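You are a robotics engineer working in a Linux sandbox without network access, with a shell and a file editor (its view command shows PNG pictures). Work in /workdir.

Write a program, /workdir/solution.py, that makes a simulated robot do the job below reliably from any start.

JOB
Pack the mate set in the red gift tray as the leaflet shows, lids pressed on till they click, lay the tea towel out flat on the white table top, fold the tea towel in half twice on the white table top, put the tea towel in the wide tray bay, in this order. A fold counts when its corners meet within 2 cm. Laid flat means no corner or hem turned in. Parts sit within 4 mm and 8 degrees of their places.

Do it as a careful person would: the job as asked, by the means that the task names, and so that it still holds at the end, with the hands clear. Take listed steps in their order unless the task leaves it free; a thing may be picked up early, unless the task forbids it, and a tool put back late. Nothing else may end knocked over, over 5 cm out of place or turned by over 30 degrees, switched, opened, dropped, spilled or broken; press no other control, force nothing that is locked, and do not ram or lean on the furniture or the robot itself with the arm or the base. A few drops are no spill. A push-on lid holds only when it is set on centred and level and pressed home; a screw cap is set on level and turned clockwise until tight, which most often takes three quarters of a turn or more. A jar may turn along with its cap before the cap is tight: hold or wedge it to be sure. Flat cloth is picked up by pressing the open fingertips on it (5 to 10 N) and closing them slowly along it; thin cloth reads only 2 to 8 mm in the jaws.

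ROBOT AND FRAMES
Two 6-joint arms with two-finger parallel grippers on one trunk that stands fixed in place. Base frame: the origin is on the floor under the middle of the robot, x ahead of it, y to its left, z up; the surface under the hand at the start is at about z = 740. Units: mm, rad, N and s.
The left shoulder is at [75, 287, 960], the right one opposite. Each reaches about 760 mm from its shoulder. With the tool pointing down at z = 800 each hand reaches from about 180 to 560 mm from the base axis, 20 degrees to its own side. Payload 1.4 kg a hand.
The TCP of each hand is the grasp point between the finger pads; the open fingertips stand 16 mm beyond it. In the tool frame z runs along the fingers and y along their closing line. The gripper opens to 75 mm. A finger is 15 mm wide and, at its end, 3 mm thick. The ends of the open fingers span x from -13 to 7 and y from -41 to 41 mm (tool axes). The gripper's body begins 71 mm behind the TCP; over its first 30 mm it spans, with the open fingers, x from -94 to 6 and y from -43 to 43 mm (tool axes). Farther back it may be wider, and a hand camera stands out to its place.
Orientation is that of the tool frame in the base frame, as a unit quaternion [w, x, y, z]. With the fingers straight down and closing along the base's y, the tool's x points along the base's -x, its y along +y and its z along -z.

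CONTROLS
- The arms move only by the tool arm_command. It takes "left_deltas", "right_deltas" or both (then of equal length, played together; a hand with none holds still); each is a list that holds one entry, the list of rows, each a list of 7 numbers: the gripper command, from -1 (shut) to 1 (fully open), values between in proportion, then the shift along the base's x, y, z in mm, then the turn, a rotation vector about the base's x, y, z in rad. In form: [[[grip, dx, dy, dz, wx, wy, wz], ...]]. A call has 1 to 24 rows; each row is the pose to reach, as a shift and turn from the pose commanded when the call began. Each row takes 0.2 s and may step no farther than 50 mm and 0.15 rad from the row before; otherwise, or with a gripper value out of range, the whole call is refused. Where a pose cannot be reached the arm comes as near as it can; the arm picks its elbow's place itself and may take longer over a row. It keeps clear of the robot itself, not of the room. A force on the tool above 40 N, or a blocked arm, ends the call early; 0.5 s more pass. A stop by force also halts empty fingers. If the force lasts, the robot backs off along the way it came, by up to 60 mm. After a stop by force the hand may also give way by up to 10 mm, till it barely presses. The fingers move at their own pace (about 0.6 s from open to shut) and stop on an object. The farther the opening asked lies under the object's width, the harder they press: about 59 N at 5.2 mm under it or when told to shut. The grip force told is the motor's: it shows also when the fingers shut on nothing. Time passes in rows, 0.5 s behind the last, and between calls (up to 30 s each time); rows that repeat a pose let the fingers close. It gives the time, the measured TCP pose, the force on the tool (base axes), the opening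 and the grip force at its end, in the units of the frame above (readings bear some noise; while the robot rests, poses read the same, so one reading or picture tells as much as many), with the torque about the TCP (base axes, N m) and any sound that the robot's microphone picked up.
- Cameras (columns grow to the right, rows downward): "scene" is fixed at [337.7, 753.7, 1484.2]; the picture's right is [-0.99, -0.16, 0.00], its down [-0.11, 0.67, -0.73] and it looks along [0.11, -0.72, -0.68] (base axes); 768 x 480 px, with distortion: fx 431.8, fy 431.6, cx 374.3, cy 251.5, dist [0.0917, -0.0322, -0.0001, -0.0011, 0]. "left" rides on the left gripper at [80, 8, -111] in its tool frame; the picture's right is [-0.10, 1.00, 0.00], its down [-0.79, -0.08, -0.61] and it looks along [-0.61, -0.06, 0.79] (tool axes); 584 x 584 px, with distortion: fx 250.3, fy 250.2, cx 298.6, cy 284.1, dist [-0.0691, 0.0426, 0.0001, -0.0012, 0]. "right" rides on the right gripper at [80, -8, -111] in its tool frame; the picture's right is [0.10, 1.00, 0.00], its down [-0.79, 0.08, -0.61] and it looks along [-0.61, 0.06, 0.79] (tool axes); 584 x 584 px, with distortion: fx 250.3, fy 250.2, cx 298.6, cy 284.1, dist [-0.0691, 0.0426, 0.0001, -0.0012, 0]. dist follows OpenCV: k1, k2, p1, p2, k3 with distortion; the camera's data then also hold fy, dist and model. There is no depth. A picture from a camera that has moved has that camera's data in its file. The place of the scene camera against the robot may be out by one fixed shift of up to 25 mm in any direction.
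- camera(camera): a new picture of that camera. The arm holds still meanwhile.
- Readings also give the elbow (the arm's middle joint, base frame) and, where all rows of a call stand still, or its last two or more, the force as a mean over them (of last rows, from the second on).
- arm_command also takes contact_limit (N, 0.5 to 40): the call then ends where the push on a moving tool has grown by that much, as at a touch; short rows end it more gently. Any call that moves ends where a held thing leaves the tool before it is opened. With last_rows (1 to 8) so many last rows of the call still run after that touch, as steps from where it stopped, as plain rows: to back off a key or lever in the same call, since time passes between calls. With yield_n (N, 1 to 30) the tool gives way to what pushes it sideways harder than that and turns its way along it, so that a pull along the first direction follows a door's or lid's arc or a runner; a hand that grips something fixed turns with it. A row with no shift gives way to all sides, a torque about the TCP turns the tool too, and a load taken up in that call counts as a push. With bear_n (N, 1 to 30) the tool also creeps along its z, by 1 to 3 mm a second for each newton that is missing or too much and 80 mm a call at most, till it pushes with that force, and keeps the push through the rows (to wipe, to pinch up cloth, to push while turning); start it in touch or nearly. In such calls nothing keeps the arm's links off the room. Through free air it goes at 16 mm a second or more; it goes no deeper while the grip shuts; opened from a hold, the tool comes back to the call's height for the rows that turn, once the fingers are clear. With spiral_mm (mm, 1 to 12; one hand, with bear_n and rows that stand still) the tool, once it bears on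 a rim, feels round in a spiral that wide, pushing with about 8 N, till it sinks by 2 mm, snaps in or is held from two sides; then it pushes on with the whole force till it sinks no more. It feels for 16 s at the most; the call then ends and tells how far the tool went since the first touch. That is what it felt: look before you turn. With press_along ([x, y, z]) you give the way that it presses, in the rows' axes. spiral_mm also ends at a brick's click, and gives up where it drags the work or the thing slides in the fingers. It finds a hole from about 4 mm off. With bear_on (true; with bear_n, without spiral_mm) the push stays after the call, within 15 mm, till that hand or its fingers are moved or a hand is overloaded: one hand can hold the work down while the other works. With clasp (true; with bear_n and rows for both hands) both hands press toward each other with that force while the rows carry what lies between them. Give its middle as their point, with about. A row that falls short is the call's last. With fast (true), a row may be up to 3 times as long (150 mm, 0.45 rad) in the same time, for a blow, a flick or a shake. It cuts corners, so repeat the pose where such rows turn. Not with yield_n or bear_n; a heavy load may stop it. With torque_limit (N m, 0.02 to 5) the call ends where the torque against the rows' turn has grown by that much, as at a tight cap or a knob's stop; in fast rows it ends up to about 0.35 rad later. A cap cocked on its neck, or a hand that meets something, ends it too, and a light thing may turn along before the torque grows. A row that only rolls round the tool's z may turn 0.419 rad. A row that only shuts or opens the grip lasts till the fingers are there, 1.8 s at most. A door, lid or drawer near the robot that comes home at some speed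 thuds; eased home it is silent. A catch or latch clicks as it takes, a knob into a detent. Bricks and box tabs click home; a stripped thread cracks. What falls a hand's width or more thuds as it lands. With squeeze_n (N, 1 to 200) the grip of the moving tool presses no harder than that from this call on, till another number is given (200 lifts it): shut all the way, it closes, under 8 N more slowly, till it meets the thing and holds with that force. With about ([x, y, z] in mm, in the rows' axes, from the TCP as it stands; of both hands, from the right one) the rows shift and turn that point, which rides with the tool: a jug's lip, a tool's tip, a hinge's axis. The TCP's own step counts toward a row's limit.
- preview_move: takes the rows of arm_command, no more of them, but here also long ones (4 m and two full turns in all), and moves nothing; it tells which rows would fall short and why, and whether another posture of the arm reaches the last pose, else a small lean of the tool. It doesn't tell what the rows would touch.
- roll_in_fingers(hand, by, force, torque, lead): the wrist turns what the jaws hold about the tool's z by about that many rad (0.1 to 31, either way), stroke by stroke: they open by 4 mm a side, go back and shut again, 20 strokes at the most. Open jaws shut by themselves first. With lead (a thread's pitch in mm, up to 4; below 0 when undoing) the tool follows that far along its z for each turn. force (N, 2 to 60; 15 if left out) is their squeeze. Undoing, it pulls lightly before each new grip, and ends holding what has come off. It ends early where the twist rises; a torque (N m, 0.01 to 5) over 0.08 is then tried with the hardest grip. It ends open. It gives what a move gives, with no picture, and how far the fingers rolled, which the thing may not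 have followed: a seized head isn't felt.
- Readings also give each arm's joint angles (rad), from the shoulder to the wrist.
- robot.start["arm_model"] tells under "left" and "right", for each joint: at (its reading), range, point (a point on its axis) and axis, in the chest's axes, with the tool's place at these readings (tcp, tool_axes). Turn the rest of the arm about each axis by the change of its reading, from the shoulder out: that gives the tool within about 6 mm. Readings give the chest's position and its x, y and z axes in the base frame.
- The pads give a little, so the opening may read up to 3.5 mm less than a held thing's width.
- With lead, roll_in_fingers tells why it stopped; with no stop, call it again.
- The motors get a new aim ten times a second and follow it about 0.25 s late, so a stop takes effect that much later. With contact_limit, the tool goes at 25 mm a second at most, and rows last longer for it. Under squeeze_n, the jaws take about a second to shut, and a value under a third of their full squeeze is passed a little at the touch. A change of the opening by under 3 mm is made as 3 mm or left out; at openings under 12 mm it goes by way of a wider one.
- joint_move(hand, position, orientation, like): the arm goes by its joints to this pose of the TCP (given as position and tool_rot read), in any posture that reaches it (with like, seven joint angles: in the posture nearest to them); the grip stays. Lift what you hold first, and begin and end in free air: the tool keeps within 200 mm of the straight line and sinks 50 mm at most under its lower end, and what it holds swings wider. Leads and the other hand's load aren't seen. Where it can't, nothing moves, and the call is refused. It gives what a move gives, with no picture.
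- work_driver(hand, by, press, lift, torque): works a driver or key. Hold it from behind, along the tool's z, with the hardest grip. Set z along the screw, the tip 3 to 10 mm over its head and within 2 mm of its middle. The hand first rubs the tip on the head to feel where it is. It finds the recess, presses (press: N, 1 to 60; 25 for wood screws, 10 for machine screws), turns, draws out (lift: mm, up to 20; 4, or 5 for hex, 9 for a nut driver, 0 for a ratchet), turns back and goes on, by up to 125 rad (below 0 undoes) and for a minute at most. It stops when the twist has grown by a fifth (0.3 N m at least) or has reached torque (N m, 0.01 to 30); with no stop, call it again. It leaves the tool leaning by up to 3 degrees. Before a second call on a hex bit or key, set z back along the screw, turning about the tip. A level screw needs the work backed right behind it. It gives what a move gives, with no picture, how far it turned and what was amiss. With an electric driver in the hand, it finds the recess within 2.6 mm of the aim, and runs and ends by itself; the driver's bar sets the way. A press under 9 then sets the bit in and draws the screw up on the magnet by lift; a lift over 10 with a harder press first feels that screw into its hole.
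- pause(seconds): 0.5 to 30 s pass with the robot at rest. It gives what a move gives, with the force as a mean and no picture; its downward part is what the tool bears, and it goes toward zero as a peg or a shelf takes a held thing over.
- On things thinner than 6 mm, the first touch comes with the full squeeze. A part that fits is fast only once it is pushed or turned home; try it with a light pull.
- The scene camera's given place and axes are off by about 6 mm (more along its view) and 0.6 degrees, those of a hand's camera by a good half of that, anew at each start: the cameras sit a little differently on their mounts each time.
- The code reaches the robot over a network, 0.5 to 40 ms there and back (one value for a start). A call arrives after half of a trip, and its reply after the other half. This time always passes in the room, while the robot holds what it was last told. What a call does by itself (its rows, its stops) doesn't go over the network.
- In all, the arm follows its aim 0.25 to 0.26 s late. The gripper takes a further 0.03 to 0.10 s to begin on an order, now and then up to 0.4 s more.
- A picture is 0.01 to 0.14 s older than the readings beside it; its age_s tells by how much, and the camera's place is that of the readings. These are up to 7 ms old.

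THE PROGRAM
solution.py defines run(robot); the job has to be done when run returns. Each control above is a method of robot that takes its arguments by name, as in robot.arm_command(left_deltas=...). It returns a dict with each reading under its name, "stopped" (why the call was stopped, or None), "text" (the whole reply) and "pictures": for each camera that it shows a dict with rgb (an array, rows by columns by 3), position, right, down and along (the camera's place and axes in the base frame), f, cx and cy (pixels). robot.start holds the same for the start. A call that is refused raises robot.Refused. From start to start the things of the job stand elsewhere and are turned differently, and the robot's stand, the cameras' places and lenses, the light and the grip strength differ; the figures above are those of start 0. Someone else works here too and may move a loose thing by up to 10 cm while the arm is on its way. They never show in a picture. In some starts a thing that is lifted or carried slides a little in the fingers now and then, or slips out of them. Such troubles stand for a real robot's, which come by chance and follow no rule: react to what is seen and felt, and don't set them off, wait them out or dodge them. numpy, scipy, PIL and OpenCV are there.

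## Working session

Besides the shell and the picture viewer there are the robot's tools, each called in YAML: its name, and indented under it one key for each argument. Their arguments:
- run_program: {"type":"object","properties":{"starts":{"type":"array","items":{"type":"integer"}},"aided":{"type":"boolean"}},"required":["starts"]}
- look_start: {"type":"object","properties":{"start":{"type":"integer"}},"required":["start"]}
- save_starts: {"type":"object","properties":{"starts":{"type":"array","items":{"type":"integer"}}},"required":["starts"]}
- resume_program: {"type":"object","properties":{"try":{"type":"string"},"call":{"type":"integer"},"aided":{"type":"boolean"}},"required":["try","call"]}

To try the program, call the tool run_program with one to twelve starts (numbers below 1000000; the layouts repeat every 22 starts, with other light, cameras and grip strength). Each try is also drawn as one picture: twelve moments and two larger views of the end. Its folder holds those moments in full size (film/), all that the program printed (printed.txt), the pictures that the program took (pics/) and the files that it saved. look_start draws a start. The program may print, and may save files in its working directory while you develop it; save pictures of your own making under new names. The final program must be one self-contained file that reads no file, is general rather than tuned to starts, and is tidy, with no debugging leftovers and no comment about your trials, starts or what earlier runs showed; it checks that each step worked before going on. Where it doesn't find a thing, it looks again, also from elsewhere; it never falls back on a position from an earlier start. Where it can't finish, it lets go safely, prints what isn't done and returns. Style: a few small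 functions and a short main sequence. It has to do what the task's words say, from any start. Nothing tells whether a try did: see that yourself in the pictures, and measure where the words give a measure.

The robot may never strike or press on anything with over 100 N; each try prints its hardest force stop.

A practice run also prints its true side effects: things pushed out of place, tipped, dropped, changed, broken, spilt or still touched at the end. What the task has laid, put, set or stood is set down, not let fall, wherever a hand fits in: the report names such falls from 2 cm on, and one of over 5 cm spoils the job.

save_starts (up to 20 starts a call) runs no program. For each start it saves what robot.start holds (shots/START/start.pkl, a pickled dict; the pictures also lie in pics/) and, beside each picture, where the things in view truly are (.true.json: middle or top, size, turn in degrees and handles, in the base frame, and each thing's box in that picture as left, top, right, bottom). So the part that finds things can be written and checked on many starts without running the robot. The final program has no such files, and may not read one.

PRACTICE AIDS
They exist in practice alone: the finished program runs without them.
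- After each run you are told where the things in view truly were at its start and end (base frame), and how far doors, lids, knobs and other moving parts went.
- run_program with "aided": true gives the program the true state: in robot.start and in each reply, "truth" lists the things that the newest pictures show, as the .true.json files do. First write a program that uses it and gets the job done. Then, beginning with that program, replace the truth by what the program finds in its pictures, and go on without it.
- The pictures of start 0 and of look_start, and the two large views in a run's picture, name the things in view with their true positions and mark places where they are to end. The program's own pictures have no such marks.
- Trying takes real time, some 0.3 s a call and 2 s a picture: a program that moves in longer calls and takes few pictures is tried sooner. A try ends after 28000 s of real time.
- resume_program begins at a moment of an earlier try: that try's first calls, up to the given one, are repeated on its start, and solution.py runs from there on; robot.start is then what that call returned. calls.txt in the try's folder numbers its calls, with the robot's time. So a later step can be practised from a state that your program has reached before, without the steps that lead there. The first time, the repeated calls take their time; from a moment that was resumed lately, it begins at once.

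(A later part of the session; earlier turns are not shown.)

```bash
cd /workdir; cat src/towel.py; cat src/vision.py
```

```text
# ---------------------------------------------------------------- seeing the towel

TOWEL = np.array([460.0, 345.0])
CLOTH = TABLE + 2
GREEN, CREAM = (-1, 2, -1), (3, 4, -6)
STRIPES = (18.6, 34.6), (46.0, 53.0)
FIRST_DOT, DOT_RADII = np.array([101.5, 48, 0]), np.array([8.2, 15.8, 0])
TURNED, EARED, OPEN = range(3)
Corner = namedtuple("Corner", "point frame openness")  # its x runs along the long edge and its y along the short one


def greens(view):
    mask = (view.tint(GREEN) > 0.42) & (view.g - view.r > -0.03) & (view.g - view.b > 0.12) & (view.g > -1.9)
    return cv2.medianBlur(np.uint8(mask), 3) & view.free


def green_points(view):
    """Points of the towel's stripes and dots, as they lie on the table."""
    pixels = pixels_of(greens(view))
    points = view.ground(pixels, CLOTH) if len(pixels) else np.zeros((0, 3))
    points = points[(np.abs(points[:, :2] - [390, 100]) < [270, 560]).all(1)]
    if len(points) < 30:
        return points[:0]
    points = points[::1 + len(points) // 1000]
    groups = fclusterdata(points, 85, "distance")
    return points[groups == np.bincount(groups).argmax()]


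def stripe_end(view, near, outward, reach):
    """The outer end of the largest piece of stripe near a point, and the direction along it from there; or None."""
    mask = greens(view)
    pixels = pixels_of(mask)
    if len(pixels):
        mask[tuple(pixels[length(view.ground(pixels, CLOTH) - near) > reach].T[::-1])] = 0
    pixels = pixels_of(largest_patch(mask))
    if len(pixels) < 200:
        return None
    points = view.ground(pixels, CLOTH + 8)
    apart = length(points - points[(points @ outward).argmax()])
    last, piece = points[apart < 24], points[apart < 60]
    inward = np.linalg.eigh(np.cov(piece.T))[1][:, 2]
    inward *= np.sign(inward @ (piece.mean(0) - last.mean(0)) + 1e-9)
    return last.mean(0) + inward * np.percentile((last - last.mean(0)) @ inward, 3), inward


def corner_outline(view, eye):
    curves = [FIRST_DOT + circle(0, 1, 0, 340, 16) * DOT_RADII]
    for low, high in STRIPES:
        curves += [line([low, 95, 0], [low, 32, 0], 9), line([high, 32, 0], [high, 95, 0], 9)]
    layer = view.tint(GREEN)
    return [(points if eye[2] > 0 else points[::-1], layer) for points in curves]


def dots_in(view):
    """The middle of each dot in the picture, with the heading of its short axis."""
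    count, labels = cv2.connectedComponents(greens(view))
    for label in range(1, count):
        points = view.ground(pixels_of(labels == label), CLOTH)
        if len(points) > 15:
            sizes, axes = np.linalg.eigh(np.cov(points[:, :2].T))
            if np.all(np.abs(2 * np.sqrt(np.abs(sizes)) - DOT_RADII[:2]) < [4, 6]):
                yield points.mean(0), heading(axes[:, 0])


def patch(view, layer, pose, xs, ys):
    """A layer of the picture on a millimetre grid that spans these x and y of a pose's own frame."""
    grid = np.stack(np.meshgrid(np.arange(*xs), np.arange(*ys), [0], indexing="ij"), -1)[:, :, 0]
    return sample(layer, view.project(placed(pose, grid)))


def openness(view, pose):
    """TURNED if the wide stripe ends short of the corner's hem, EARED if the table shows where its tip should be."""
    x, y = np.argwhere(patch(view, greens(view), pose, (0, 40), (-25, 65))).T - [[0], [25]]
    end = np.percentile([*y[(x > 17) & (x < 36)], 65], 3)
    if end > 15 or y.max() < 45:
        return TURNED
    tip, cream = joined(pose, ([np.percentile(x[y > end + 19], 3) - 19, end - 1, 0], np.eye(3))), view.tint(CREAM)
    table = np.median([*patch(view, cream, tip, (-14, -6), (-12, 25)).flat, *patch(view, cream, tip, (-14, 14), (-14, -6)).flat])
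    cloth = np.percentile(patch(view, cream, tip, (58, 70), (4, 30)), 70)
    SCORE.append(round((patch(view, cream, tip, (3, 11), (4, 12)).mean() - table) / (cloth - table), 2))  #D
    return OPEN if patch(view, cream, tip, (3, 11), (4, 12)).mean() - table > 0.3 * (cloth - table) else EARED


def corners_in(view):
    """The corners that the picture shows, found by their stripes and their first dot."""
    green, found = greens(view), []
    stripe = line([26.6, 35, 0], [26.6, 90, 0], 8)
    beyond = np.array([[x, y, 0] for x in range(6, 47, 5) for y in (-32, -39)])

    def covered(pose, points, mask=green):
        return sample(mask, view.project(placed(pose, points)), 0).mean()

    for (middle, yaw), swing, flip in product(dots_in(view), (0, 180), (0, np.pi)):
        frame = about(2, np.radians(yaw + swing)) @ about(0, flip)
        guess = middle - frame @ FIRST_DOT, frame
        if covered(guess, stripe) > 0.3 and covered(guess, beyond) < 0.5:
            scale = 250 / length(guess[0] - view.eye[0])
            pose, share = fit([view], corner_outline, guess, [6, 6, 4, 3, 3, 5], (round(9 * scale), round(1 + 3 * scale), 2))
            if share > 0.68 and covered(pose, stripe) > 0.7 and covered(pose, beyond, view.free - green) > 0.9:
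                frame = about(2, np.radians(heading(pose[1][:, 0]))) @ about(0, np.pi * (pose[1][2, 2] < 0))
                pose = view.ground(view.project(pose[0]), CLOTH + 2)[0], frame
                found.append(Corner(*pose, openness(view, pose)))
    return found


def corner_under(view, top):
    """Where the corner under this one lies, as told by what shows of the lower layer and by the width of the fold."""
    y = np.argwhere(patch(view, greens(view), top, (-15, 65), (-50, 225)))[:, 1] - 50
    rim, crease = np.percentile(y, [0.4, 99.6])
    cream = patch(view, view.tint(CREAM), top, (-45, 6), (12, 40)).mean(1)
    table, cloth = np.median(cream[:15]), np.percentile(patch(view, view.tint(CREAM), top, (60, 75), (10, 70)), 60)
    beyond = 1.3 * (ramp((cream[10:] - table) / max(cloth - table, 0.1), 0.25, 0.55).sum() - 6)
    say('under', round(beyond, 1), rim, crease)  #D
    return placed(top, [-max(beyond, 0), rim if rim < -3 else max(2 * crease - TOWEL[1], 0), 0])


def corner_near(corners, point, reach):
    """The corner nearest to a point, or None if there is none within reach."""
    apart = [length((corner.point - point)[:2]) for corner in corners]
    return corners[np.argmin(apart)] if corners and min(apart) < reach else None


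def table_edge(view, near, reach):
    """The y of the table's left edge abreast of a point, looked for within reach of it."""
    steps, best = np.arange(-reach, reach + 1.0), []
    x, y = np.meshgrid(np.arange(-150, 151, 5.0), steps, indexing="ij")
    plain = view.free & (1 - cv2.dilate(greens(view), np.ones((7, 7))))
    for slope in np.linspace(-0.04, 0.04, 9):
        pixels = view.project(at(near, TABLE) + np.dstack([x, y + slope * x, 0 * x]))
        light, free = sample(view.g + view.b, pixels), sample(plain, pixels, 0)
        fall = (np.clip(light[:, :-6] - light[:, 6:], -0.3, 0.6) * free[:, :-6] * free[:, 6:]).sum(0)
        fall = np.convolve(fall, [1, 2, 3, 2, 1], "same")
        best.append((fall.max(), near[1] + steps[fall.argmax() + 3]))
    return max(best)[1]


def patches(view, height):
    """The green patches of a picture, largest first, as points at this height."""
    count, labels, stats, _ = cv2.connectedComponentsWithStats(greens(view), connectivity=4)
    return [view.ground(pixels_of(labels == label), height) for label in 1 + np.argsort(-stats[1:, 4]) if stats[label, 4] > 15]


def end_near(view, guess, height):
    """An end of the folded towel, as its wide stripe shows it: the middle of its hem, with x pointing inward. Or None."""
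    for points in patches(view, height):
        along = np.linalg.eigh(np.cov(points.T))[1][:, 2]
        inward = np.cross(along, UP) * np.sign(np.cross(along, UP) @ guess[1][:, 0])
        low, high = np.percentile((points - points.mean(0)) @ along, [0.3, 99.7])
        hem = at(points.mean(0) + along * (low + high) / 2 - inward * np.mean(STRIPES[0]), CLOTH)
        if high - low > 110 and length((hem - guess[0])[:2]) < 120 and inward @ guess[1][:, 0] > 0.5:
            say('RESULT end', hem, round(heading(inward)), 'width', round(high - low), 'prior', guess[0][:2], round(heading(guess[1][:, 0])))  #D
            return hem, about(2, np.radians(heading(inward)))
    say('RESULT end None')  #D
    return None


def lower_hem(view, tip, side):
    """The x of the lower layer's hem, whose stripe shows on the outer side of the fingertips; or None."""
    points = view.ground(pixels_of(greens(view)), CLOTH) - tip
    points = points[(np.abs(points[:, 0] - 30) < 90) & (np.abs(points[:, 1] * side - 24) < 26)]
    return tip[0] + np.percentile(points[:, 0], 99) if len(points) > 40 else None


# ---------------------------------------------------------------- pictures

FINGER_INSIDE = np.array([[-6.0, 0, 15.7], [-31, 0, -19.3]])
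FINGER_OUTSIDE = np.array([[6.0, 3.4, 11.9], [6, 7.4, -10.6], [6, 17.8, -35.2]])


def finger_edges(side, opening):
    """The inner and the outer edge of a finger as the camera sees them, in the tool's frame."""
    return [(edge + [0, opening / 2, 0]) * [1, side, 1] for edge in (FINGER_INSIDE, FINGER_OUTSIDE)]


class View:
    """A picture of a hand's camera. The table is about 1 in `rgb`; r, g and b are the logarithms."""

    def __init__(self, arm):
        reply = arm.robot.camera(camera=arm.name)
        picture = reply["pictures"][arm.name]
        point, frame = joined(camera_pose(picture), undone(arm.mount))
        arm.q = inverse(point - arm.foot, frame)
        keep(reply, arm.name, arm)  #D
        self.arm, self.q, self.eye, self.hand = arm, arm.q, arm.eye(), arm.pose()
        self.lens = np.array([[picture["f"], 0, picture["cx"]], [0, picture["fy"], picture["cy"]], [0, 0, 1]])
        self.distortion = np.array(picture["dist"], float)
        self.rgb = cv2.GaussianBlur(np.array(picture["rgb"], np.float32), (0, 0), 0.8) / np.float32(arm.white)
        self.r, self.g, self.b = np.moveaxis(np.log(self.rgb + 0.02), 2, 0)
        self.free = self.beside_hand()

    def beside_hand(self):
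        """Mask of the pixels that the hand does not cover."""
        covered = np.zeros(self.r.shape, np.uint8)
        for side in (1, -1):
            inside, outside = finger_edges(side, self.arm.opening)
            root = [outside[-1] + (outside[-1] - outside[-2]) * 1.2, inside[-1] + [0, 0, -20]]
            shape = self.project(placed(self.hand, np.vstack([inside[::-1], outside, root])))
            cv2.fillPoly(covered, [np.int32(shape)], 1)
        covered = cv2.dilate(covered, np.ones((7, 7)))
        covered[366:, 90:500] = covered[430:] = 1
        return np.pad(1 - covered[3:-3, 3:-3], 3)

    def project(self, points):
        local = placed(undone(self.eye), points)
        flat = local[..., :2] / np.maximum(local[..., 2:], 1.0)
        square = np.minimum((flat ** 2).sum(-1, keepdims=True), 4)
        k1, k2, p1, p2, _ = self.distortion
        bent = flat * (1 + k1 * square + k2 * square ** 2 + 2 * (flat @ [[p2], [p1]])) + square * [p2, p1]
        return bent * self.lens.diagonal()[:2] + self.lens[:2, 2]

    def ground(self, pixels, z=TABLE):
        """The points at height z that these pixels show."""
        flat = cv2.undistortPoints(np.array(pixels, float).reshape(-1, 1, 2), self.lens, self.distortion)[:, 0]
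        rays = np.c_[flat, np.ones(len(flat))] @ self.eye[1].T
        return self.eye[0] + rays * (z - self.eye[0][2]) / np.minimum(rays[:, 2:], -0.05)

    def tint(self, weights):
        return weights[0] * self.r + weights[1] * self.g + weights[2] * self.b

    def hide(self, points):
        """Leaves out the part of the picture that the hull of these points covers."""
        ahead = points[placed(undone(self.eye), points)[:, 2] > 15]
        if len(ahead):
            cv2.fillConvexPoly(self.free, cv2.convexHull(np.int32(self.project(ahead))), 0)

    def shows(self, points):
        return sample(self.free, self.project(points), 0) > 0


def sample(layer, pixels, order=1):
    return map_coordinates(layer, [pixels[..., 1], pixels[..., 0]], order=order)


def ramp(value, low, high):
    return np.clip((value - low) / (high - low), 0, 1)


def line(start, end, count):
    return np.linspace(start, end, count, dtype=float)


def circle(centre, radius, start=0, end=350, count=36):
    angles = np.radians(np.linspace(start, end, count))
    return centre + radius * np.c_[np.cos(angles), np.sin(angles), 0 * angles]


def find_edge(view, points, layer, reach):
    """Looks across a curve for the step at which the layer rises toward the curve's left."""
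    pixels = view.project(points)
    normals = unit(np.gradient(pixels, axis=0)[:, ::-1] * [1, -1])
    offsets = np.arange(-reach - 1.5, reach + 1.51, 0.5)
    across = pixels[:, None] + normals[:, None] * offsets[:, None]
    values, free = sample(layer, across), sample(view.free, across, 0)
    colours = np.dstack([sample(view.rgb[..., channel], across) for channel in range(3)])
    rise = (values[:, 4:] - values[:, :-4]) * free[:, 4:] * free[:, :-4]
    change = length(colours[:, 4:] - colours[:, :-4])
    near = np.abs(np.arange(rise.shape[1]) - rise.argmax(1)[:, None]) <= 2
    best, each = (change * near)[:, 1:-1].argmax(1) + 1, np.arange(len(points))
    before, peak, after = (change[each, best + k] for k in (-1, 0, 1))
    offset = offsets[best + 2] + np.clip((after - before) / (4 * (2 * peak - before - after) + 1e-9), -0.25, 0.25)
    good = (rise[each, best] > 0.1) & (free[each, best - 1] * free[each, best + 5] > 0) & view.shows(points)
    return pixels + normals * offset[:, None], normals * good[:, None]


def fit(views, outline, guess, spread, reaches=(8, 4, 2)):
    """Moves a thing's pose until its outline lies on the edges in the pictures.

    `outline(view, eye)` gives curves in the thing's own frame, each with the layer to look in.
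    `spread` tells how far the pose may be from the guess: three shifts in mm and three turns in degrees.
    Returns the pose and the share of the outline that was found."""
    def pose_for(x):
        return joined(guess, ((x * spread)[:3], turn(np.radians(x * spread)[3:])))

    def misses(x):
        pose = pose_for(x)
        return np.concatenate([((view.project(placed(pose, points)) - pixels) * normals).sum(1)
                               for view, points, pixels, normals in found] + [2 * x])

    x = np.zeros(6)
    for reach in reaches:
        pose, found = pose_for(x), []
        for view in views:
            curves = outline(view, placed(undone(pose), view.eye[0]))
            edges = [(points, *find_edge(view, placed(pose, points), layer, reach)) for points, layer in curves]
            found.append((view, *map(np.vstack, zip(*edges))))
        x = least_squares(misses, x, loss="soft_l1", f_scale=max(0.4, reach / 8), max_nfev=12).x
    hit = np.concatenate([normals.any(1) for *_, normals in found]) & (np.abs(misses(x)[:-6]) < 1.2)
    shown = sum(view.shows(placed(pose, points)).sum() for view, points, *_ in found)
    FITS.append((found, hit))  #D
    return pose_for(x), hit.sum() / max(shown, min(len(hit) * 0.6, 100))


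def largest_patch(mask):
    count, labels, stats, _ = cv2.connectedComponentsWithStats(np.uint8(mask), connectivity=4)
    return labels == 1 + stats[1:, 4].argmax() if count > 1 else labels > 0


def pixels_of(mask):
    return np.argwhere(mask)[:, ::-1]
```

```bash
cd /workdir; cat src/pack.py
```

```text
# ---------------------------------------------------------------- packing the set

PARTS = [(kind, colour) for kind in ("tin", "lid") for colour in ("green", "pink", "orange")] + [("cup", "cup")]
PATIENCE = 1200.0  # seconds; after that a doubtful step is reported instead of being done again
PAD = np.array([-3.0, 0.0, 10.0])
GRIP_HEIGHTS = {"tin": 56, "cup": 47, "lid": 11}
SEAT_HEIGHTS = {"tin": TRAY_FLOOR, "cup": TRAY_FLOOR, "lid": TRAY_FLOOR + 78}
PLAY_IN_HAND = {"tin": [3, 3, 2, 2, 2, 0], "cup": [2, 2, 1, 1, 1, 0], "lid": [2, 2, 1, 0, 0, 0]}
STRAW_SEAT = np.array([-90.0, -122.6, 29.0]), about(2, np.pi / 2)
STRAW_GRIP = np.array([-3.0, 0, 8]), np.diag([1.0, -1, -1])
SURVEY_LOOKS = [(130, 90, 230, -10, 32), (130, -100, 230, 10, 32), (90, 0, 290, 0, 25), (150, 190, 230, -20, 35),
                (150, -200, 230, 20, 35), (-40, -20, 280, 0, 8)]


class Bench:
    """The arms, and what is known about the table, the tray and the parts of the set."""

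    def __init__(self, left, right, tray):
        self.left, self.right, self.tray, self.poses, self.packed = left, right, tray, {}, []
        self.table_edge = None

    @property
    def tray_edge(self):
        """The y of the tray's left side. The towel is worked on between there and the table's left edge."""
        return placed(self.tray, TRAY_CORNERS)[:, 1].max()

    @property
    def right_edge(self):
        """The y at which the right end of the spread towel is to lie."""
        return max(self.tray_edge + 50, -70)

    @property
    def late(self):
        return max(self.left.time, self.right.time) > PATIENCE

    def doubt(self, reason):
        """Gives up the present try, unless it is too late for another."""
        if not self.late:
            raise Trouble(reason)
        print(f"In doubt: {reason}.")

    def tops(self, *left_out):
        return np.reshape([placed(pose, HEIGHTS[key[0]] * UP) for key, pose in self.poses.items() if key not in left_out], (-1, 3))

    def seat(self, key, tray=None):
        return joined(tray or self.tray, (at(RINGS[key[1]], SEAT_HEIGHTS[key[0]]), np.eye(3)))

    def look_for(self, view, keys):
        """Notes where these parts are now, as far as the picture shows them. Returns those that it shows."""
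        seen = {key: spot(view, *key, *((self.poses[key][0], 130) if key in self.poses else (self.tray[0] + [200, 0, 0], 380)))
                for key in keys}
        say('look_for', {k: p and p[0] for k, p in seen.items()})  #D
        seen = {key: pose for key, pose in seen.items() if pose}
        self.poses.update(seen)
        return list(seen)

    def survey(self, keys):
        """Looks from one place after another until these parts are found."""
        for key in keys:
            self.poses.pop(key, None)
        for *offset, yaw, tilt in SURVEY_LOOKS:
            if missing := [key for key in keys if key not in self.poses]:
                self.look_for(look_from(self.right, placed(self.tray, offset), yaw, tilt), missing)

    def tray_in(self, view):
        """The tray's pose as this picture shows it; looks from higher up if the tray has been moved."""
        for key, pose in self.poses.items():
            view.hide(placed(pose, np.vstack([circle(z * UP, RADIUS + 2.5) for z in (20 * (key in self.packed), HEIGHTS[key[0]] + 2)])))
        pose, share = max((fit([view], tray_outline, self.tray, [8, 8, 3, 1, 1, 2], reaches) for reaches in ((10, 5, 3, 2), (24, 12, 6, 3, 2))),
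                          key=lambda found: found[1])
        say('tray_in', pose[0], np.degrees(turn_vector(pose[1])), round(share, 2))  #D
        if share < 0.4:
            return None
        self.place_tray(pose)
        return pose

    def place_tray(self, pose):
        self.tray = at(pose[0], TABLE), about(2, np.radians(heading(pose[1][:, 0])))
        self.poses.update({key: self.seat(key) for key in self.packed})

    def find_tray_again(self):
        rise(self.right, 930)
        for *offset, yaw, tilt in TRAY_LOOKS[self.right.name]:
            if pose := find_tray(look_from(self.right, self.tray[0] + offset + 40 * UP, yaw, tilt), self.tray[0], 0.45):
                say('RESULT tray again', pose[0] - self.tray[0], round(heading(pose[1][:, 0]) - heading(self.tray[1][:, 0]), 1))  #D
                return self.place_tray(pose)
        raise Trouble("the tray is not to be seen")


def clearance(pose, tops):
    """How far the hand and its camera's view stay from the table, the robot and parts with these tops."""
    centres = placed(pose, HAND_BALLS[:, :3])
    offsets = centres[:, None] - tops
    apart = np.hypot(np.maximum(length(offsets[..., :2]) - RADIUS, 0), np.maximum(offsets[..., 2], 0))
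    return min(off_base(pose), (np.c_[apart, centres[:, 2] - TABLE + 8].min(1) - HAND_BALLS[:, 3]).min())


def handiest(arm, poses, tops):
    """Of these poses of the hand, the least awkward one that is in reach and clear of the other parts."""
    def cost(pose):
        joints = np.degrees(arm.joints(*pose))
        lean = np.degrees(np.arccos(-pose[1][2, 2]))
        return lean + 0.15 * abs(joints[5]) + 0.2 * abs(joints[4]) + 4 * max(0, 12 - clearance(pose, tops))

    poses = [(p, f) for p, f in poses if arm.reaches(p, f, 0.07) and arm.reaches(p + 50 * UP, f)]
    if not poses:
        raise Trouble(f"it is out of the {arm.name} hand's reach")
    return min(poses, key=cost)


def rise(arm, height):
    if arm.point[2] < height - 5:
        move(arm, at(arm.point, height), within=20)


def cross_to(arm, goal, tops, hanging):
    """Takes the hand, and what hangs that far below it, over the parts that stand in its way."""
    way = line(arm.point, goal[0], 20)
    in_way = length(way[:, None, :2] - tops[:, :2]).min(0) < 90
    height = max(max([TABLE + 36, *tops[in_way, 2]]) + 14 + hanging, goal[0][2])
    rise(arm, height)
    travel({arm: [(at(goal[0], height), goal[1]), goal]})


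def grip_on(point, frame):
    return point - frame @ PAD, frame


def come_over(bench, key):
    """Brings the open hand over a part, following it if it is moved. Returns the frame for the grip, or None."""
    arm, kind = bench.right, key[0]
    for _ in range(5):
        before = bench.poses[key]
        point = placed(before, GRIP_HEIGHTS[kind] * UP)
        frames = [facing(arm.bearing(point) + yaw, tilt) for yaw in range(-60, 61, 10) for tilt in range(0, 56, 3)]
        hand, frame = handiest(arm, [grip_on(point, frame) for frame in frames], bench.tops(key))
        hover = at(hand, before[0][2] + HEIGHTS[kind] + 45) + 20 * unit(at(frame[:, 0], 0))
        cross_to(arm, (hover, frame), bench.tops(), 20)
        TAG[0] = 'hover ' + ' '.join(key)  #D
        if key not in bench.look_for(View(arm), [other for other in bench.poses if other == key or other[0] != "lid" and other not in bench.packed]):
            return None
        if length(bench.poses[key][0] - before[0]) < 15:
            return frame
    return None


def take(bench, key):
    """Grips a part. Returns its pose in the hand, or None."""
    arm, kind = bench.right, key[0]
    arm.gap = 72
    if (frame := come_over(bench, key)) is None:
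        return None
    for above in (HEIGHTS[kind] - GRIP_HEIGHTS[kind] + 16, 0):
        before = bench.poses[key]
        move(arm, *grip_on(placed(before, GRIP_HEIGHTS[kind] * UP) + above * UP, frame), step=15, within=4)
        TAG[0] = 'at ' + ' '.join(key)  #D
        if bench.look_for(View(arm), [key]) and length(bench.poses[key][0] - before[0]) > 15:
            return None
    move(arm, *grip_on(placed(bench.poses[key], GRIP_HEIGHTS[kind] * UP), frame), within=4)
    fingers({arm: 0}, rows=4)
    if not holds(arm):
        return None
    held = joined(undone(arm.pose()), bench.poses[key])
    held = held[0] - [0, placed(held, GRIP_HEIGHTS[kind] * UP)[1], 0], held[1]
    TAG[0] = 'shut ' + ' '.join(key)  #D
    return in_hand(View(arm), key, held, 0.55)


def holds(arm):
    return 44 < arm.opening < 60


def in_hand(view, key, held, least):
    """The pose of a held part in the hand: as the picture shows it if it does, else as it was."""
    pose, share = settle(view, *key, joined(view.hand, held), PLAY_IN_HAND[key[0]])
    seen = joined(undone(view.hand), pose)
    say('in_hand', seen[0], seen[0] - held[0], np.degrees(turn_vector(seen[1] @ held[1].T)), round(share, 2))  #D
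    return seen if share > least else held


def way_in(kind, seat, forward_way):
    """Poses and pushes that lead a part into its seat. A tin goes in tipped, its leading edge first."""
    if kind == "lid":
        return [((placed(seat, z * UP), seat[1]), push) for z, push in zip((14, 11, 8, 6, 4, 2, 1, 1, 1), (0, 0, 0, 1, 2, 4, 6, 7, 7))]
    if kind == "cup":
        return [((placed(seat, z * UP), seat[1]), push) for z, push in zip(np.linspace(28, -1, 12), np.linspace(0, 3, 12))]
    steps = [(-4.5, 27, 10, 0), (-4.5, 18, 10, 0), (2, 15.5, 10, 1), (2, 12, 0, 2), (0, -1, 0, 3), (0, -1, 0, 3)]
    way = []
    for ahead, height, tip, push in [steps[0], *np.vstack([line(*pair, 5)[1:] for pair in zip(steps, steps[1:])])][:-2]:
        tipped = turn(np.cross(UP, forward_way) * np.radians(tip))
        way.append(((placed(seat, height * UP) + (RADIUS + ahead) * forward_way - tipped @ forward_way * RADIUS, tipped @ seat[1]), push))
    return way


def put_in(bench, key, held):
    """Carries a held part to its seat and puts it in, or a lid on. Tells whether it got there."""
    arm, kind = bench.right, key[0]
    tops, seat = bench.tops(key, ("tin", key[1])), bench.seat(key)
    spun = [joined((seat[0], about(2, np.radians(spin))), undone(held)) for spin in range(0, 360, 8)]
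    spin = seat[1].T @ handiest(arm, spun, tops)[1] @ held[1]

    def rows_for(tray):
        seat = joined(bench.seat(key, tray), (np.zeros(3), spin))
        way = way_in(kind, seat, -unit(at(joined(seat, undone(held))[1][:, 0], 0)))
        return [joined(pose, undone(held)) for pose, _ in way], [push for _, push in way]

    for attempt in range(5):
        point, frame = rows_for(bench.tray)[0][0]
        if length((point - arm.point)[:2]) > 25:
            cross_to(arm, (point + 14 * UP, frame), bench.tops(key), arm.point[2] - joined(arm.pose(), held)[0][2] + 4)
        else:
            move(arm, at(arm.point, point[2] + 8), step=15)
        for look in range(5):
            if not holds(arm):
                return False
            TAG[0] = 'over ' + ' '.join(key)  #D
            view = View(arm)
            held = in_hand(view, key, held, 0.6 if kind == "tin" else 0.8)
            bench.poses[key] = joined(view.hand, held)
            if not (tray := bench.tray_in(view)):
                bench.find_tray_again()
                break
            rows, pushes = rows_for(tray)
            miss = placed(rows[0], held[0]) - bench.poses[key][0]
            say('miss', miss, true_miss(key))  #D
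            if look == 4 or length(miss[:2]) < 2 and abs(miss[2]) < 6:
                play({arm: rows}, pushes=pushes)
                short = joined(arm.pose(), held)[0][2] - bench.seat(key, tray)[0][2]
                say('short', short)  #D
                ease(arm)
                if kind == "lid" or short < 5 and holds(arm):
                    return True
                break
            move(arm, *rows[0], step=10, within=20)
    return False


def let_go(arm, gap):
    fingers({arm: gap})
    move(arm, arm.point + 55 * UP, step=20, within=20)


def press_lid(bench, key):
    """Presses with both fingertips on a lid that lies on its tin."""
    arm, top = bench.right, placed(bench.seat(key), HEIGHTS["lid"] * UP)
    frames = [facing(arm.bearing(top) + yaw, tilt) for yaw in range(-60, 61, 10) for tilt in range(-12, 31, 3)]
    point, frame = handiest(arm, [tip_at(top, frame) for frame in frames], bench.tops(key, ("tin", key[1])))
    arm.gap = 28
    travel({arm: [(point + z * UP, frame) for z in (40, 20)]}, 20, 4)
    play({arm: [(point + z * UP, frame) for z in (14, 9, 5, 3, *[0] * 8)]}, pushes=[0, 0, 0, 2, 6, 11, 16, 21, 25, 28, 28, 28])
    TAG[0] = 'pressed ' + ' '.join(key)  #D
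    ease(arm)
    move(arm, arm.point + 45 * UP, step=20, within=20)


def pack_part(bench, key):
    """Packs one part. If it does not go home, it is taken afresh."""
    arm, clicks = bench.right, bench.right.clicks
    for _ in range(5):
        if key not in bench.poses:
            bench.survey([key])
        if key in bench.poses and (held := take(bench, key)):
            taken = arm.pose()
            with suppress(Trouble):
                if put_in(bench, key, held):
                    TAG[0] = 'in ' + ' '.join(key); say('true', true_miss(key))  #D
                    let_go(arm, 68)
                    bench.poses[key] = bench.seat(key)
                    TAG[0] = 'set ' + ' '.join(key); view = View(arm); say('SET', key, true_miss(key), key[0] == 'lid' and (p := spot(view, *key, bench.poses[key][0], 130)) and p[0] - bench.poses[key][0], SCORE)  #D
                    for _ in range(2):
                        if key[0] == "lid" and arm.clicks == clicks:
                            press_lid(bench, key)
                    if key[0] == "lid" and arm.clicks == clicks:
                        say('RESULT no click', key)  #D
                        continue
                    TAG[0] = 'done ' + ' '.join(key); View(arm); say('DONE', key, true_miss(key))  #D
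                    return bench.packed.append(key)
            say('RESULT not home', key, arm.opening)  #D
            if holds(arm):
                cross_to(arm, (taken[0] + 20 * UP, taken[1]), bench.tops(key), GRIP_HEIGHTS[key[0]] + 15)
                move(arm, *taken, step=10)
        let_go(arm, 72)
        bench.poses.pop(key, None)
    raise Trouble(f"the {'mate' if key[0] == 'cup' else key[1]} {key[0]} is not packed")


def rolled(bench, straw, held):
    """The handiest pose of the hand that holds the straw so; the straw may roll about its own axis."""
    poses = [joined((straw[0], straw[1] @ about(0, np.radians(roll))), undone(held)) for roll in range(-40, 41, 2)]
    return handiest(bench.right, poses, bench.tops())


def find_straw(bench):
    for *offset, yaw, tilt in SURVEY_LOOKS[1:] + SURVEY_LOOKS[:1]:
        view = look_from(bench.right, placed(bench.tray, offset), yaw, tilt)
        for height in (30, 9):
            if straw := spot_straw(view, placed(bench.tray, [130, -40, height]), 300):
                return straw
    raise Trouble("the straw is not to be seen")


def take_straw(bench, straw):
    """Grips the straw. Returns its pose in the hand, or None."""
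    arm = bench.right
    arm.gap = 36
    for above in (55, 22):
        point, frame = rolled(bench, straw, STRAW_GRIP)
        cross_to(arm, (point + above * UP, frame), bench.tops(), 20)
        TAG[0] = 'hover straw'  #D
        before, straw = straw, spot_straw(View(arm), straw[0], 60)
        say('straw', straw and straw[0], SCORE)  #D
        if not straw or above < 30 and length(straw[0] - before[0]) > 15:
            return None
    move(arm, *rolled(bench, straw, STRAW_GRIP), step=10, within=3)
    fingers({arm: 0}, rows=4)
    held = joined(undone(arm.pose()), straw)
    return (held[0] * [1, 0, 1], STRAW_GRIP[1]) if arm.opening > 3 else None


def lay_straw(bench, held):
    """Lays the held straw in the clips."""
    arm = bench.right
    point, frame = rolled(bench, joined(bench.tray, STRAW_SEAT), held)
    cross_to(arm, (point + 22 * UP, frame), bench.tops(), 25)
    for look in range(5):
        if arm.opening < 3:
            return
        TAG[0] = 'over straw'  #D
        view = View(arm)
        straw, share = fit([view], straw_outline, joined(view.hand, held), [4, 0.5, 1.5, 0, 2, 0.5], (10, 4, 2))
        held = joined(undone(view.hand), straw) if share > 0.3 else held
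        view.hide(placed(straw, np.vstack([circle([x, 0, 0], 8) for x in (-75, 72)])))
        if not (tray := bench.tray_in(view)):
            bench.find_tray_again()
            return lay_straw(bench, held)
        point, frame = rolled(bench, joined(tray, STRAW_SEAT), held)
        say('miss', point - arm.point, held[0], share, true_miss('straw'))  #D
        if look and length((point - arm.point)[:2]) < 1.5:
            break
        move(arm, point + 11 * UP, frame, step=10, within=20)
    play({arm: [(point + z * UP, frame) for z in (8, 5, 2, 0, -2, -2)]}, pushes=0)
    ease(arm)


def pack_straw(bench):
    arm, straw = bench.right, None
    for _ in range(5):
        if held := take_straw(bench, straw or find_straw(bench)):
            lay_straw(bench, held)
        let_go(arm, 30)
        TAG[0] = 'done straw'  #D
        view = View(arm)
        straw = spot_straw(view, placed(bench.tray, STRAW_SEAT[0]), 40)
        seat = joined(bench.tray_in(view) or bench.tray, STRAW_SEAT)
        say('DONE straw', straw and placed(undone(seat), straw[0]), SCORE, true_miss('straw'))  #D
        if straw and length((straw[0] - seat[0])[:2]) < 2.6 and straw[1][:, 0] @ seat[1][:, 0] > 0.997:
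            return
    raise Trouble("the straw does not lie in its clips")


def pack_set(bench):
    bench.survey(PARTS)
    for key in PARTS:
        pack_part(bench, key)
    pack_straw(bench)
```

```bash
cd /workdir; L=runs/053_start16/log.txt; n=$(grep -n "no click" $L | head -1 | cut -d: -f1); sed -n "$((n-75)),$((n+30))p" $L | cut -c1-220
```

```text
PIC 48 right at lid pink
look_for {('lid', 'pink'): array([ 571.4, -360.5,  744.7])}
  t161.2 r263 r n2 [ 566.4 -359.7  765.1] e [ 3.  -1.   1.1] [-0.1 -0.5 -0.3] F [ 1.1 -0.9 -0.6] op 72.3  
  t162.9 r266 r n5 [ 569.3 -360.7  766.3] e [-0.5  0.7 -1.5] [-0.3 -0.1  0.2] F [ 3.4 -1.3  0. ] op 54.6  
PIC 49 right shut lid pink
in_hand [ 0.3 -0.  19.7] [-0.5  0.1 -0.5] [ 0. -0.  0.] 0.87
  t164.6 r269 r n5 [ 568.6 -360.   876.5] e [-1.4 -2.2  4.4] [ 0.  -0.4 -0.1] F [ 3.7 -0.5  0.1] op 54.6  
  t167.1 r274 r n10 [ 398.7 -546.9  870.6] e [ 0.3  0.9 -8.6] [0.3 0.9 0.4] F [ 3.8 -3.   0.9] op 54.6  
  t168.0 r275 r n2 [ 398.7 -546.9  870.6] e [0.2 1.8 4.2] [-0.1 -0.4 -0.2] F [ 2.  -0.3 -0.1] op 54.6  
PIC 50 right over lid pink
in_hand [ 0.4  0.4 19.7] [ 0.2  0.4 -0.1] [-0. -0. -0.] 0.85
tray_in [ 307.1 -383.8  740.4] [ 0.1 -1.9 -0.2] 0.83
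miss [ -2.5  -4.8 -15. ] TRUE [  0.  -4. -34.] tilt 2 tray [310.0, -390.0] -90.0
  t169.4 r279 r n3 [ 395.8 -549.6  859.7] e [ 1.8 -2.   1.8] [-0.5 -0.6  0.1] F [ 4.2 -2.   0. ] op 54.6  
PIC 51 right over lid pink
in_hand [ 0.3  0.4 19.7] [-0.1 -0.   0. ] [0. 0. 0.] 0.83
tray_in [ 307.1 -384.2  739.7] [-0.2 -1.  -0.4] 0.85
miss [-0.7  1.7 -3.3] TRUE [  1.   2. -20.] tilt 2 tray [310.0, -390.0] -90.0
  t172.1 r285 r n9 [ 397.4 -549.6  845.5] e [ 1.3 -0.2 -5.7] [ 0.4 -0.3  0.1] F [ 0.8 -0.4  5.3] op 54.6  
    >> ['heard: snap']
short -4.698772400461962
  t173.4 r287 r n4 [ 398.7 -549.7  839.8] e [ 0.3 -1.   2. ] [-0.4  0.  -0. ] F [-0.4  0.2 -1.4] op 54.6  
true TRUE [  1.   2. -20.] tilt 2 tray [310.0, -390.0] -90.0
  t175.1 r290 r n4 [ 399.  -550.7  841.8] e [ 0.1 -0.   0.1] [0. 0. 0.] F [-0.2  0.9 -0.6] op 68.5  
  t176.4 r291 r n4 [ 399.1 -550.7  896.9] e [-0.9  1.4 -1.3] [0.4 0.4 0.2] F [ 0.2 -0.8 -0.7] op 68.5  
PIC 52 right set lid pink
SET ('lid', 'pink') TRUE [0. 0. 0.] tilt 0 tray [310.0, -390.0] -90.0 [-0.3  3.   2.1] [1, np.float64(0.75)]
PIC 53 right done lid pink
DONE ('lid', 'pink') TRUE [0. 0. 0.] tilt 0 tray [310.0, -390.0] -90.0
  t180.0 r299 r n10 [ 579.5 -425.8  806.9] e [1.5 1.  2.9] [-0.3 -0.2  0.1] F [ 0.8 -0.4  1.8] op 72.5  
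PIC 54 right hover lid orange
look_for {('lid', 'orange'): array([ 591.1, -453.5,  744.6]), ('cup', 'cup'): array([ 577.3, -534.1,  748.2])}
  t181.7 r302 r n4 [ 588.  -446.6  784.1] e [ 0.6 -3.4 -1.5] [-0.  -0.6 -0.3] F [-0.4  1.4  1.2] op 72.5  
PIC 55 right at lid orange
look_for {('lid', 'orange'): array([ 590.3, -455.7,  745.2])}
  t183.5 r307 r n3 [ 587.1 -448.7  763.8] e [-3.3  0.7  0.4] [0.  0.6 0.4] F [-2.8  0.8  0.8] op 72.3  
PIC 56 right at lid orange
look_for {('lid', 'orange'): array([ 590.4, -454.5,  745.1])}
  t185.2 r312 r n2 [ 587.2 -447.5  763.6] e [ 2.2 -0.6  1.1] [-0.1  0.1  0.1] F [ 5.8 -1.5  0.1] op 72.5  
  t186.9 r314 r n5 [ 589.4 -448.1  764.7] e [ 0.  -0.8 -0.4] [-0.2 -0.1 -0.1] F [ 2.3 -0.3  2.6] op 55.0  
PIC 57 right shut lid orange
in_hand [ 2.6  0.  20. ] [-1.3 -0.   0.4] [ 0.  0. -0.] 0.63
  t188.6 r317 r n5 [ 589.1 -447.9  876. ] e [ 3.7 -0.8 -0.1] [ 0.1 -0.4 -0.1] F [ 0.8 -1.2  0.5] op 55.0  
  t191.3 r321 r n11 [ 307.1 -462.1  870.3] e [-7.3 -0.7 -3.8] [-0.1  1.   0. ] F [ 1.  -0.7  1.2] op 55.0  
  t192.3 r322 r n2 [ 307.1 -462.1  870.3] e [-2.   2.5 -1.8] [ 0.3  0.1 -0.1] F [-1.9  0.5 -1.4] op 55.0  
PIC 58 right over lid orange
in_hand [ 1.7  0.4 20.3] [-0.9  0.3  0.3] [0. 0. 0.] 0.71
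tray_in [ 305.9 -383.6  740.5] [-0.3 -0.5 -0.1] 0.85
miss [  0.7  -1.8 -11.5] TRUE [  2.  -3. -28.] tilt 3 tray [310.0, -390.0] -90.0
  t193.7 r325 r n3 [ 305.2 -461.   857.1] e [ 3.3 -3.3  3.7] [-0.6 -0.8 -0.1] F [ 0.4 -0.4  1.4] op 55.0  
PIC 59 right over lid orange
in_hand [ 2.   0.4 19.8] [-0.5  0.3 -0.2] [ 0. -0. -0.] 0.53
tray_in [ 304.7 -384.3  740.2] [-0.2 -0.5 -0.3] 0.86
miss [-4.8  2.1 -3.9] TRUE [ -3.   0. -21.] tilt 1 tray [310.0, -390.0] -90.0
  t195.0 r335 r n2 [ 303.8 -461.8  856.7] e [ 0.8  0.4 -0.1] [0.3 0.3 0.2] F [-0.2  0.1  1.2] op 55.0  
PIC 60 right over lid orange
in_hand [ 3.   0.2 18.5] [ 0.5  0.2 -1.6] [-0.  0. -0.] 0.62
tray_in [ 304.8 -384.6  739.6] [-0.2 -0.5 -0.4] 0.82
miss [-0.4 -1.4  0.1] TRUE [  1.  -3. -17.] tilt 2 tray [310.0, -390.0] -90.0
  t197.6 r340 r n9 [ 303.8 -462.1  843.2] e [ 1.6 -1.   3.2] [-0.1 -0.3 -0.1] F [-1.6 -0.1  9.8] op 55.0  
short 4.208956460475747
  t198.9 r342 r n4 [ 305.4 -463.1  846.4] e [ 2.1 -5.   3.2] [-0.8 -0.6 -0.1] F [ 0.1  0.9 -1.1] op 55.0  
true TRUE [  1.  -3. -17.] tilt 2 tray [310.0, -390.0] -90.0
  t200.4 r344 r n4 [ 307.5 -468.1  849.6] e [ 1.9 -0.9  1.3] [-0.2 -0.3  0.1] F [-0.7  0.8  0. ] op 68.0  
  t201.8 r346 r n4 [ 309.4 -469.   905.9] e [ 3.3 -1.2  2. ] [-0.2 -0.2  0. ] F [-0.1  0.4 -1.4] op 68.0  
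PIC 61 right set lid orange
SET ('lid', 'orange') TRUE [-39.  50.  66.] tilt 149 tray [310.0, -390.0] -90.0 None [1, np.float64(0.34375)]
  t204.7 r351 r n7 [ 309.2 -466.7  875. ] e [ 0.1 -0.4  0.8] [-0.9 -0.5 -0.4] F [ 1.  -0.4  0.8] op 28.0  
  t207.7 r355 r n12 [ 309.2 -466.7  855. ] e [  0.1   3.  -13.1] [ 1.7  0.4 -0.1] F [-0.7 -1.4 23.1] op 28.0  
  t209.0 r356 r n4 [ 309.3 -463.7  841.9] e [-1.5 -0.5  3.7] [-0.   0.3  0.5] F [-3.   2.4  0.1] op 28.0  
  t210.3 r357 r n4 [ 307.8 -464.2  890.6] e [-1.1  0.4 -3.5] [0.3 0.6 0.1] F [-2.6  1.  -1.5] op 28.0  
  t211.5 r358 r n3 [ 309.2 -466.7  875. ] e [ 1.1 -1.6  2.8] [-0.1 -0.4  0.5] F [ 1.4 -0.4  2.4] op 28.0  
  t214.4 r361 r n12 [ 309.2 -466.7  855. ] e [ -1.2   4.  -13.3] [ 1.3  0.4 -0.4] F [-0.6 -0.7 22.2] op 28.2  
  t215.7 r363 r n4 [ 308.  -462.6  841.7] e [-0.  -0.7  3.4] [-0.4 -0.   0.1] F [ 1.9 -0.8  1.3] op 27.8  
  t217.1 r365 r n4 [ 308.  -463.3  890.1] e [-1.4  1.7 -1.8] [0.4 0.5 0. ] F [-0.7  0.3 -2.2] op 28.0  
RESULT no click ('lid', 'orange')
  t218.3 r366 r n3 [ 290.1 -453.9  884. ] e [ 2.6 -2.   2. ] [-0.  -0.2 -0.1] F [ 2.4 -1.4  0.6] op 71.5  
PIC 62 right hover lid orange
look_for {('lid', 'orange'): None, ('cup', 'cup'): None}
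  t221.4 r372 r n4 [ 292.1 -455.6  886.3] e [ 0.4 -0.2 -0.5] [-0.1 -0.   0.1] F [ 2.6 -1.   0.4] op 71.5  
  t222.8 r373 r n4 [ 292.5 -455.8  940.9] e [-1.7  1.4 -0. ] [ 0.2  0.3 -0. ] F [-0.4  0.  -2.4] op 71.5  
  t224.9 r375 r n8 [ 435.4 -295.5  970. ] e [ 0.8  0.5 -4.1] [-0.3  0.1 -0.3] F [-2.3 -0.2 -1.3] op 71.5  
PIC 63 right hover lid orange
look_for {('lid', 'orange'): None}
  t226.8 r378 r n6 [ 434.1 -485.5  970. ] e [-2.2 -1.   1.7] [ 0.4 -0.6  0.1] F [-4.5  3.3 -2.3] op 71.5  
PIC 64 right hover lid orange
look_for {('lid', 'orange'): None}
  t228.4 r381 r n4 [ 394.8 -385.2 1030. ] e [3.8 0.  0.5] [0.1 0.2 0.6] F [-0.5  0.2 -2.5] op 71.5  
PIC 65 right hover lid orange
look_for {('lid', 'orange'): None}
  t230.3 r384 r n6 [ 456.1 -195.7  970. ] e [-1.4  1.3  2.1] [-0.3 -0.2 -0.1] F [-1.9 -2.1 -1.6] op 71.5  
PIC 66 right hover lid orange
look_for {('lid', 'orange'): None}
  t234.1 r392 r n10 [ 453.4 -585.7  970. ] e [ 2.3 -4.8 -1.2] [ 0.  -0.1 -0.4] F [-0.3  2.2 -1.4] op 71.5  
PIC 67 right hover lid orange
look_for {('lid', 'orange'): None}
  t236.4 r396 r n8 [ 264.6 -404.3 1020. ] e [-1.8  3.6  2.5] [ 0.1 -0.3  0.4] F [ 0.3 -2.  -0.3] op 71.5  
PIC 68 right hover lid orange
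look_for {('lid', 'orange'): None}
  t239.4 r402 r n4 [ 262.5 -400.8 1022.3] e [0.3 0.3 0.1] [ 0.  -0.1  0. ] F [ 0.9 -1.4  1.1] op 71.5  
  t240.7 r404 r n4 [ 262.8 -400.5 1077.4] e [0.9 0.1 0.1] [0.1 0.2 0.1] F [ 2.  -2.4  3.3] op 71.5  
  t242.6 r406 r n7 [ 435.4 -295.5  970. ] e [-0.8 -1.5 -0.5] [-0.2 -0.2 -0.2] F [ 0.3 -1.2  1.4] op 71.5  
PIC 69 right hover lid orange
look_for {('lid', 'orange'): None}
  t244.6 r410 r n6 [ 434.1 -485.5  970. ] e [ 1.   0.6 -2.8] [-0.1  0.3 -0.1] F [-3.7  2.5 -2.7] op 71.5  
PIC 70 right hover lid orange
```

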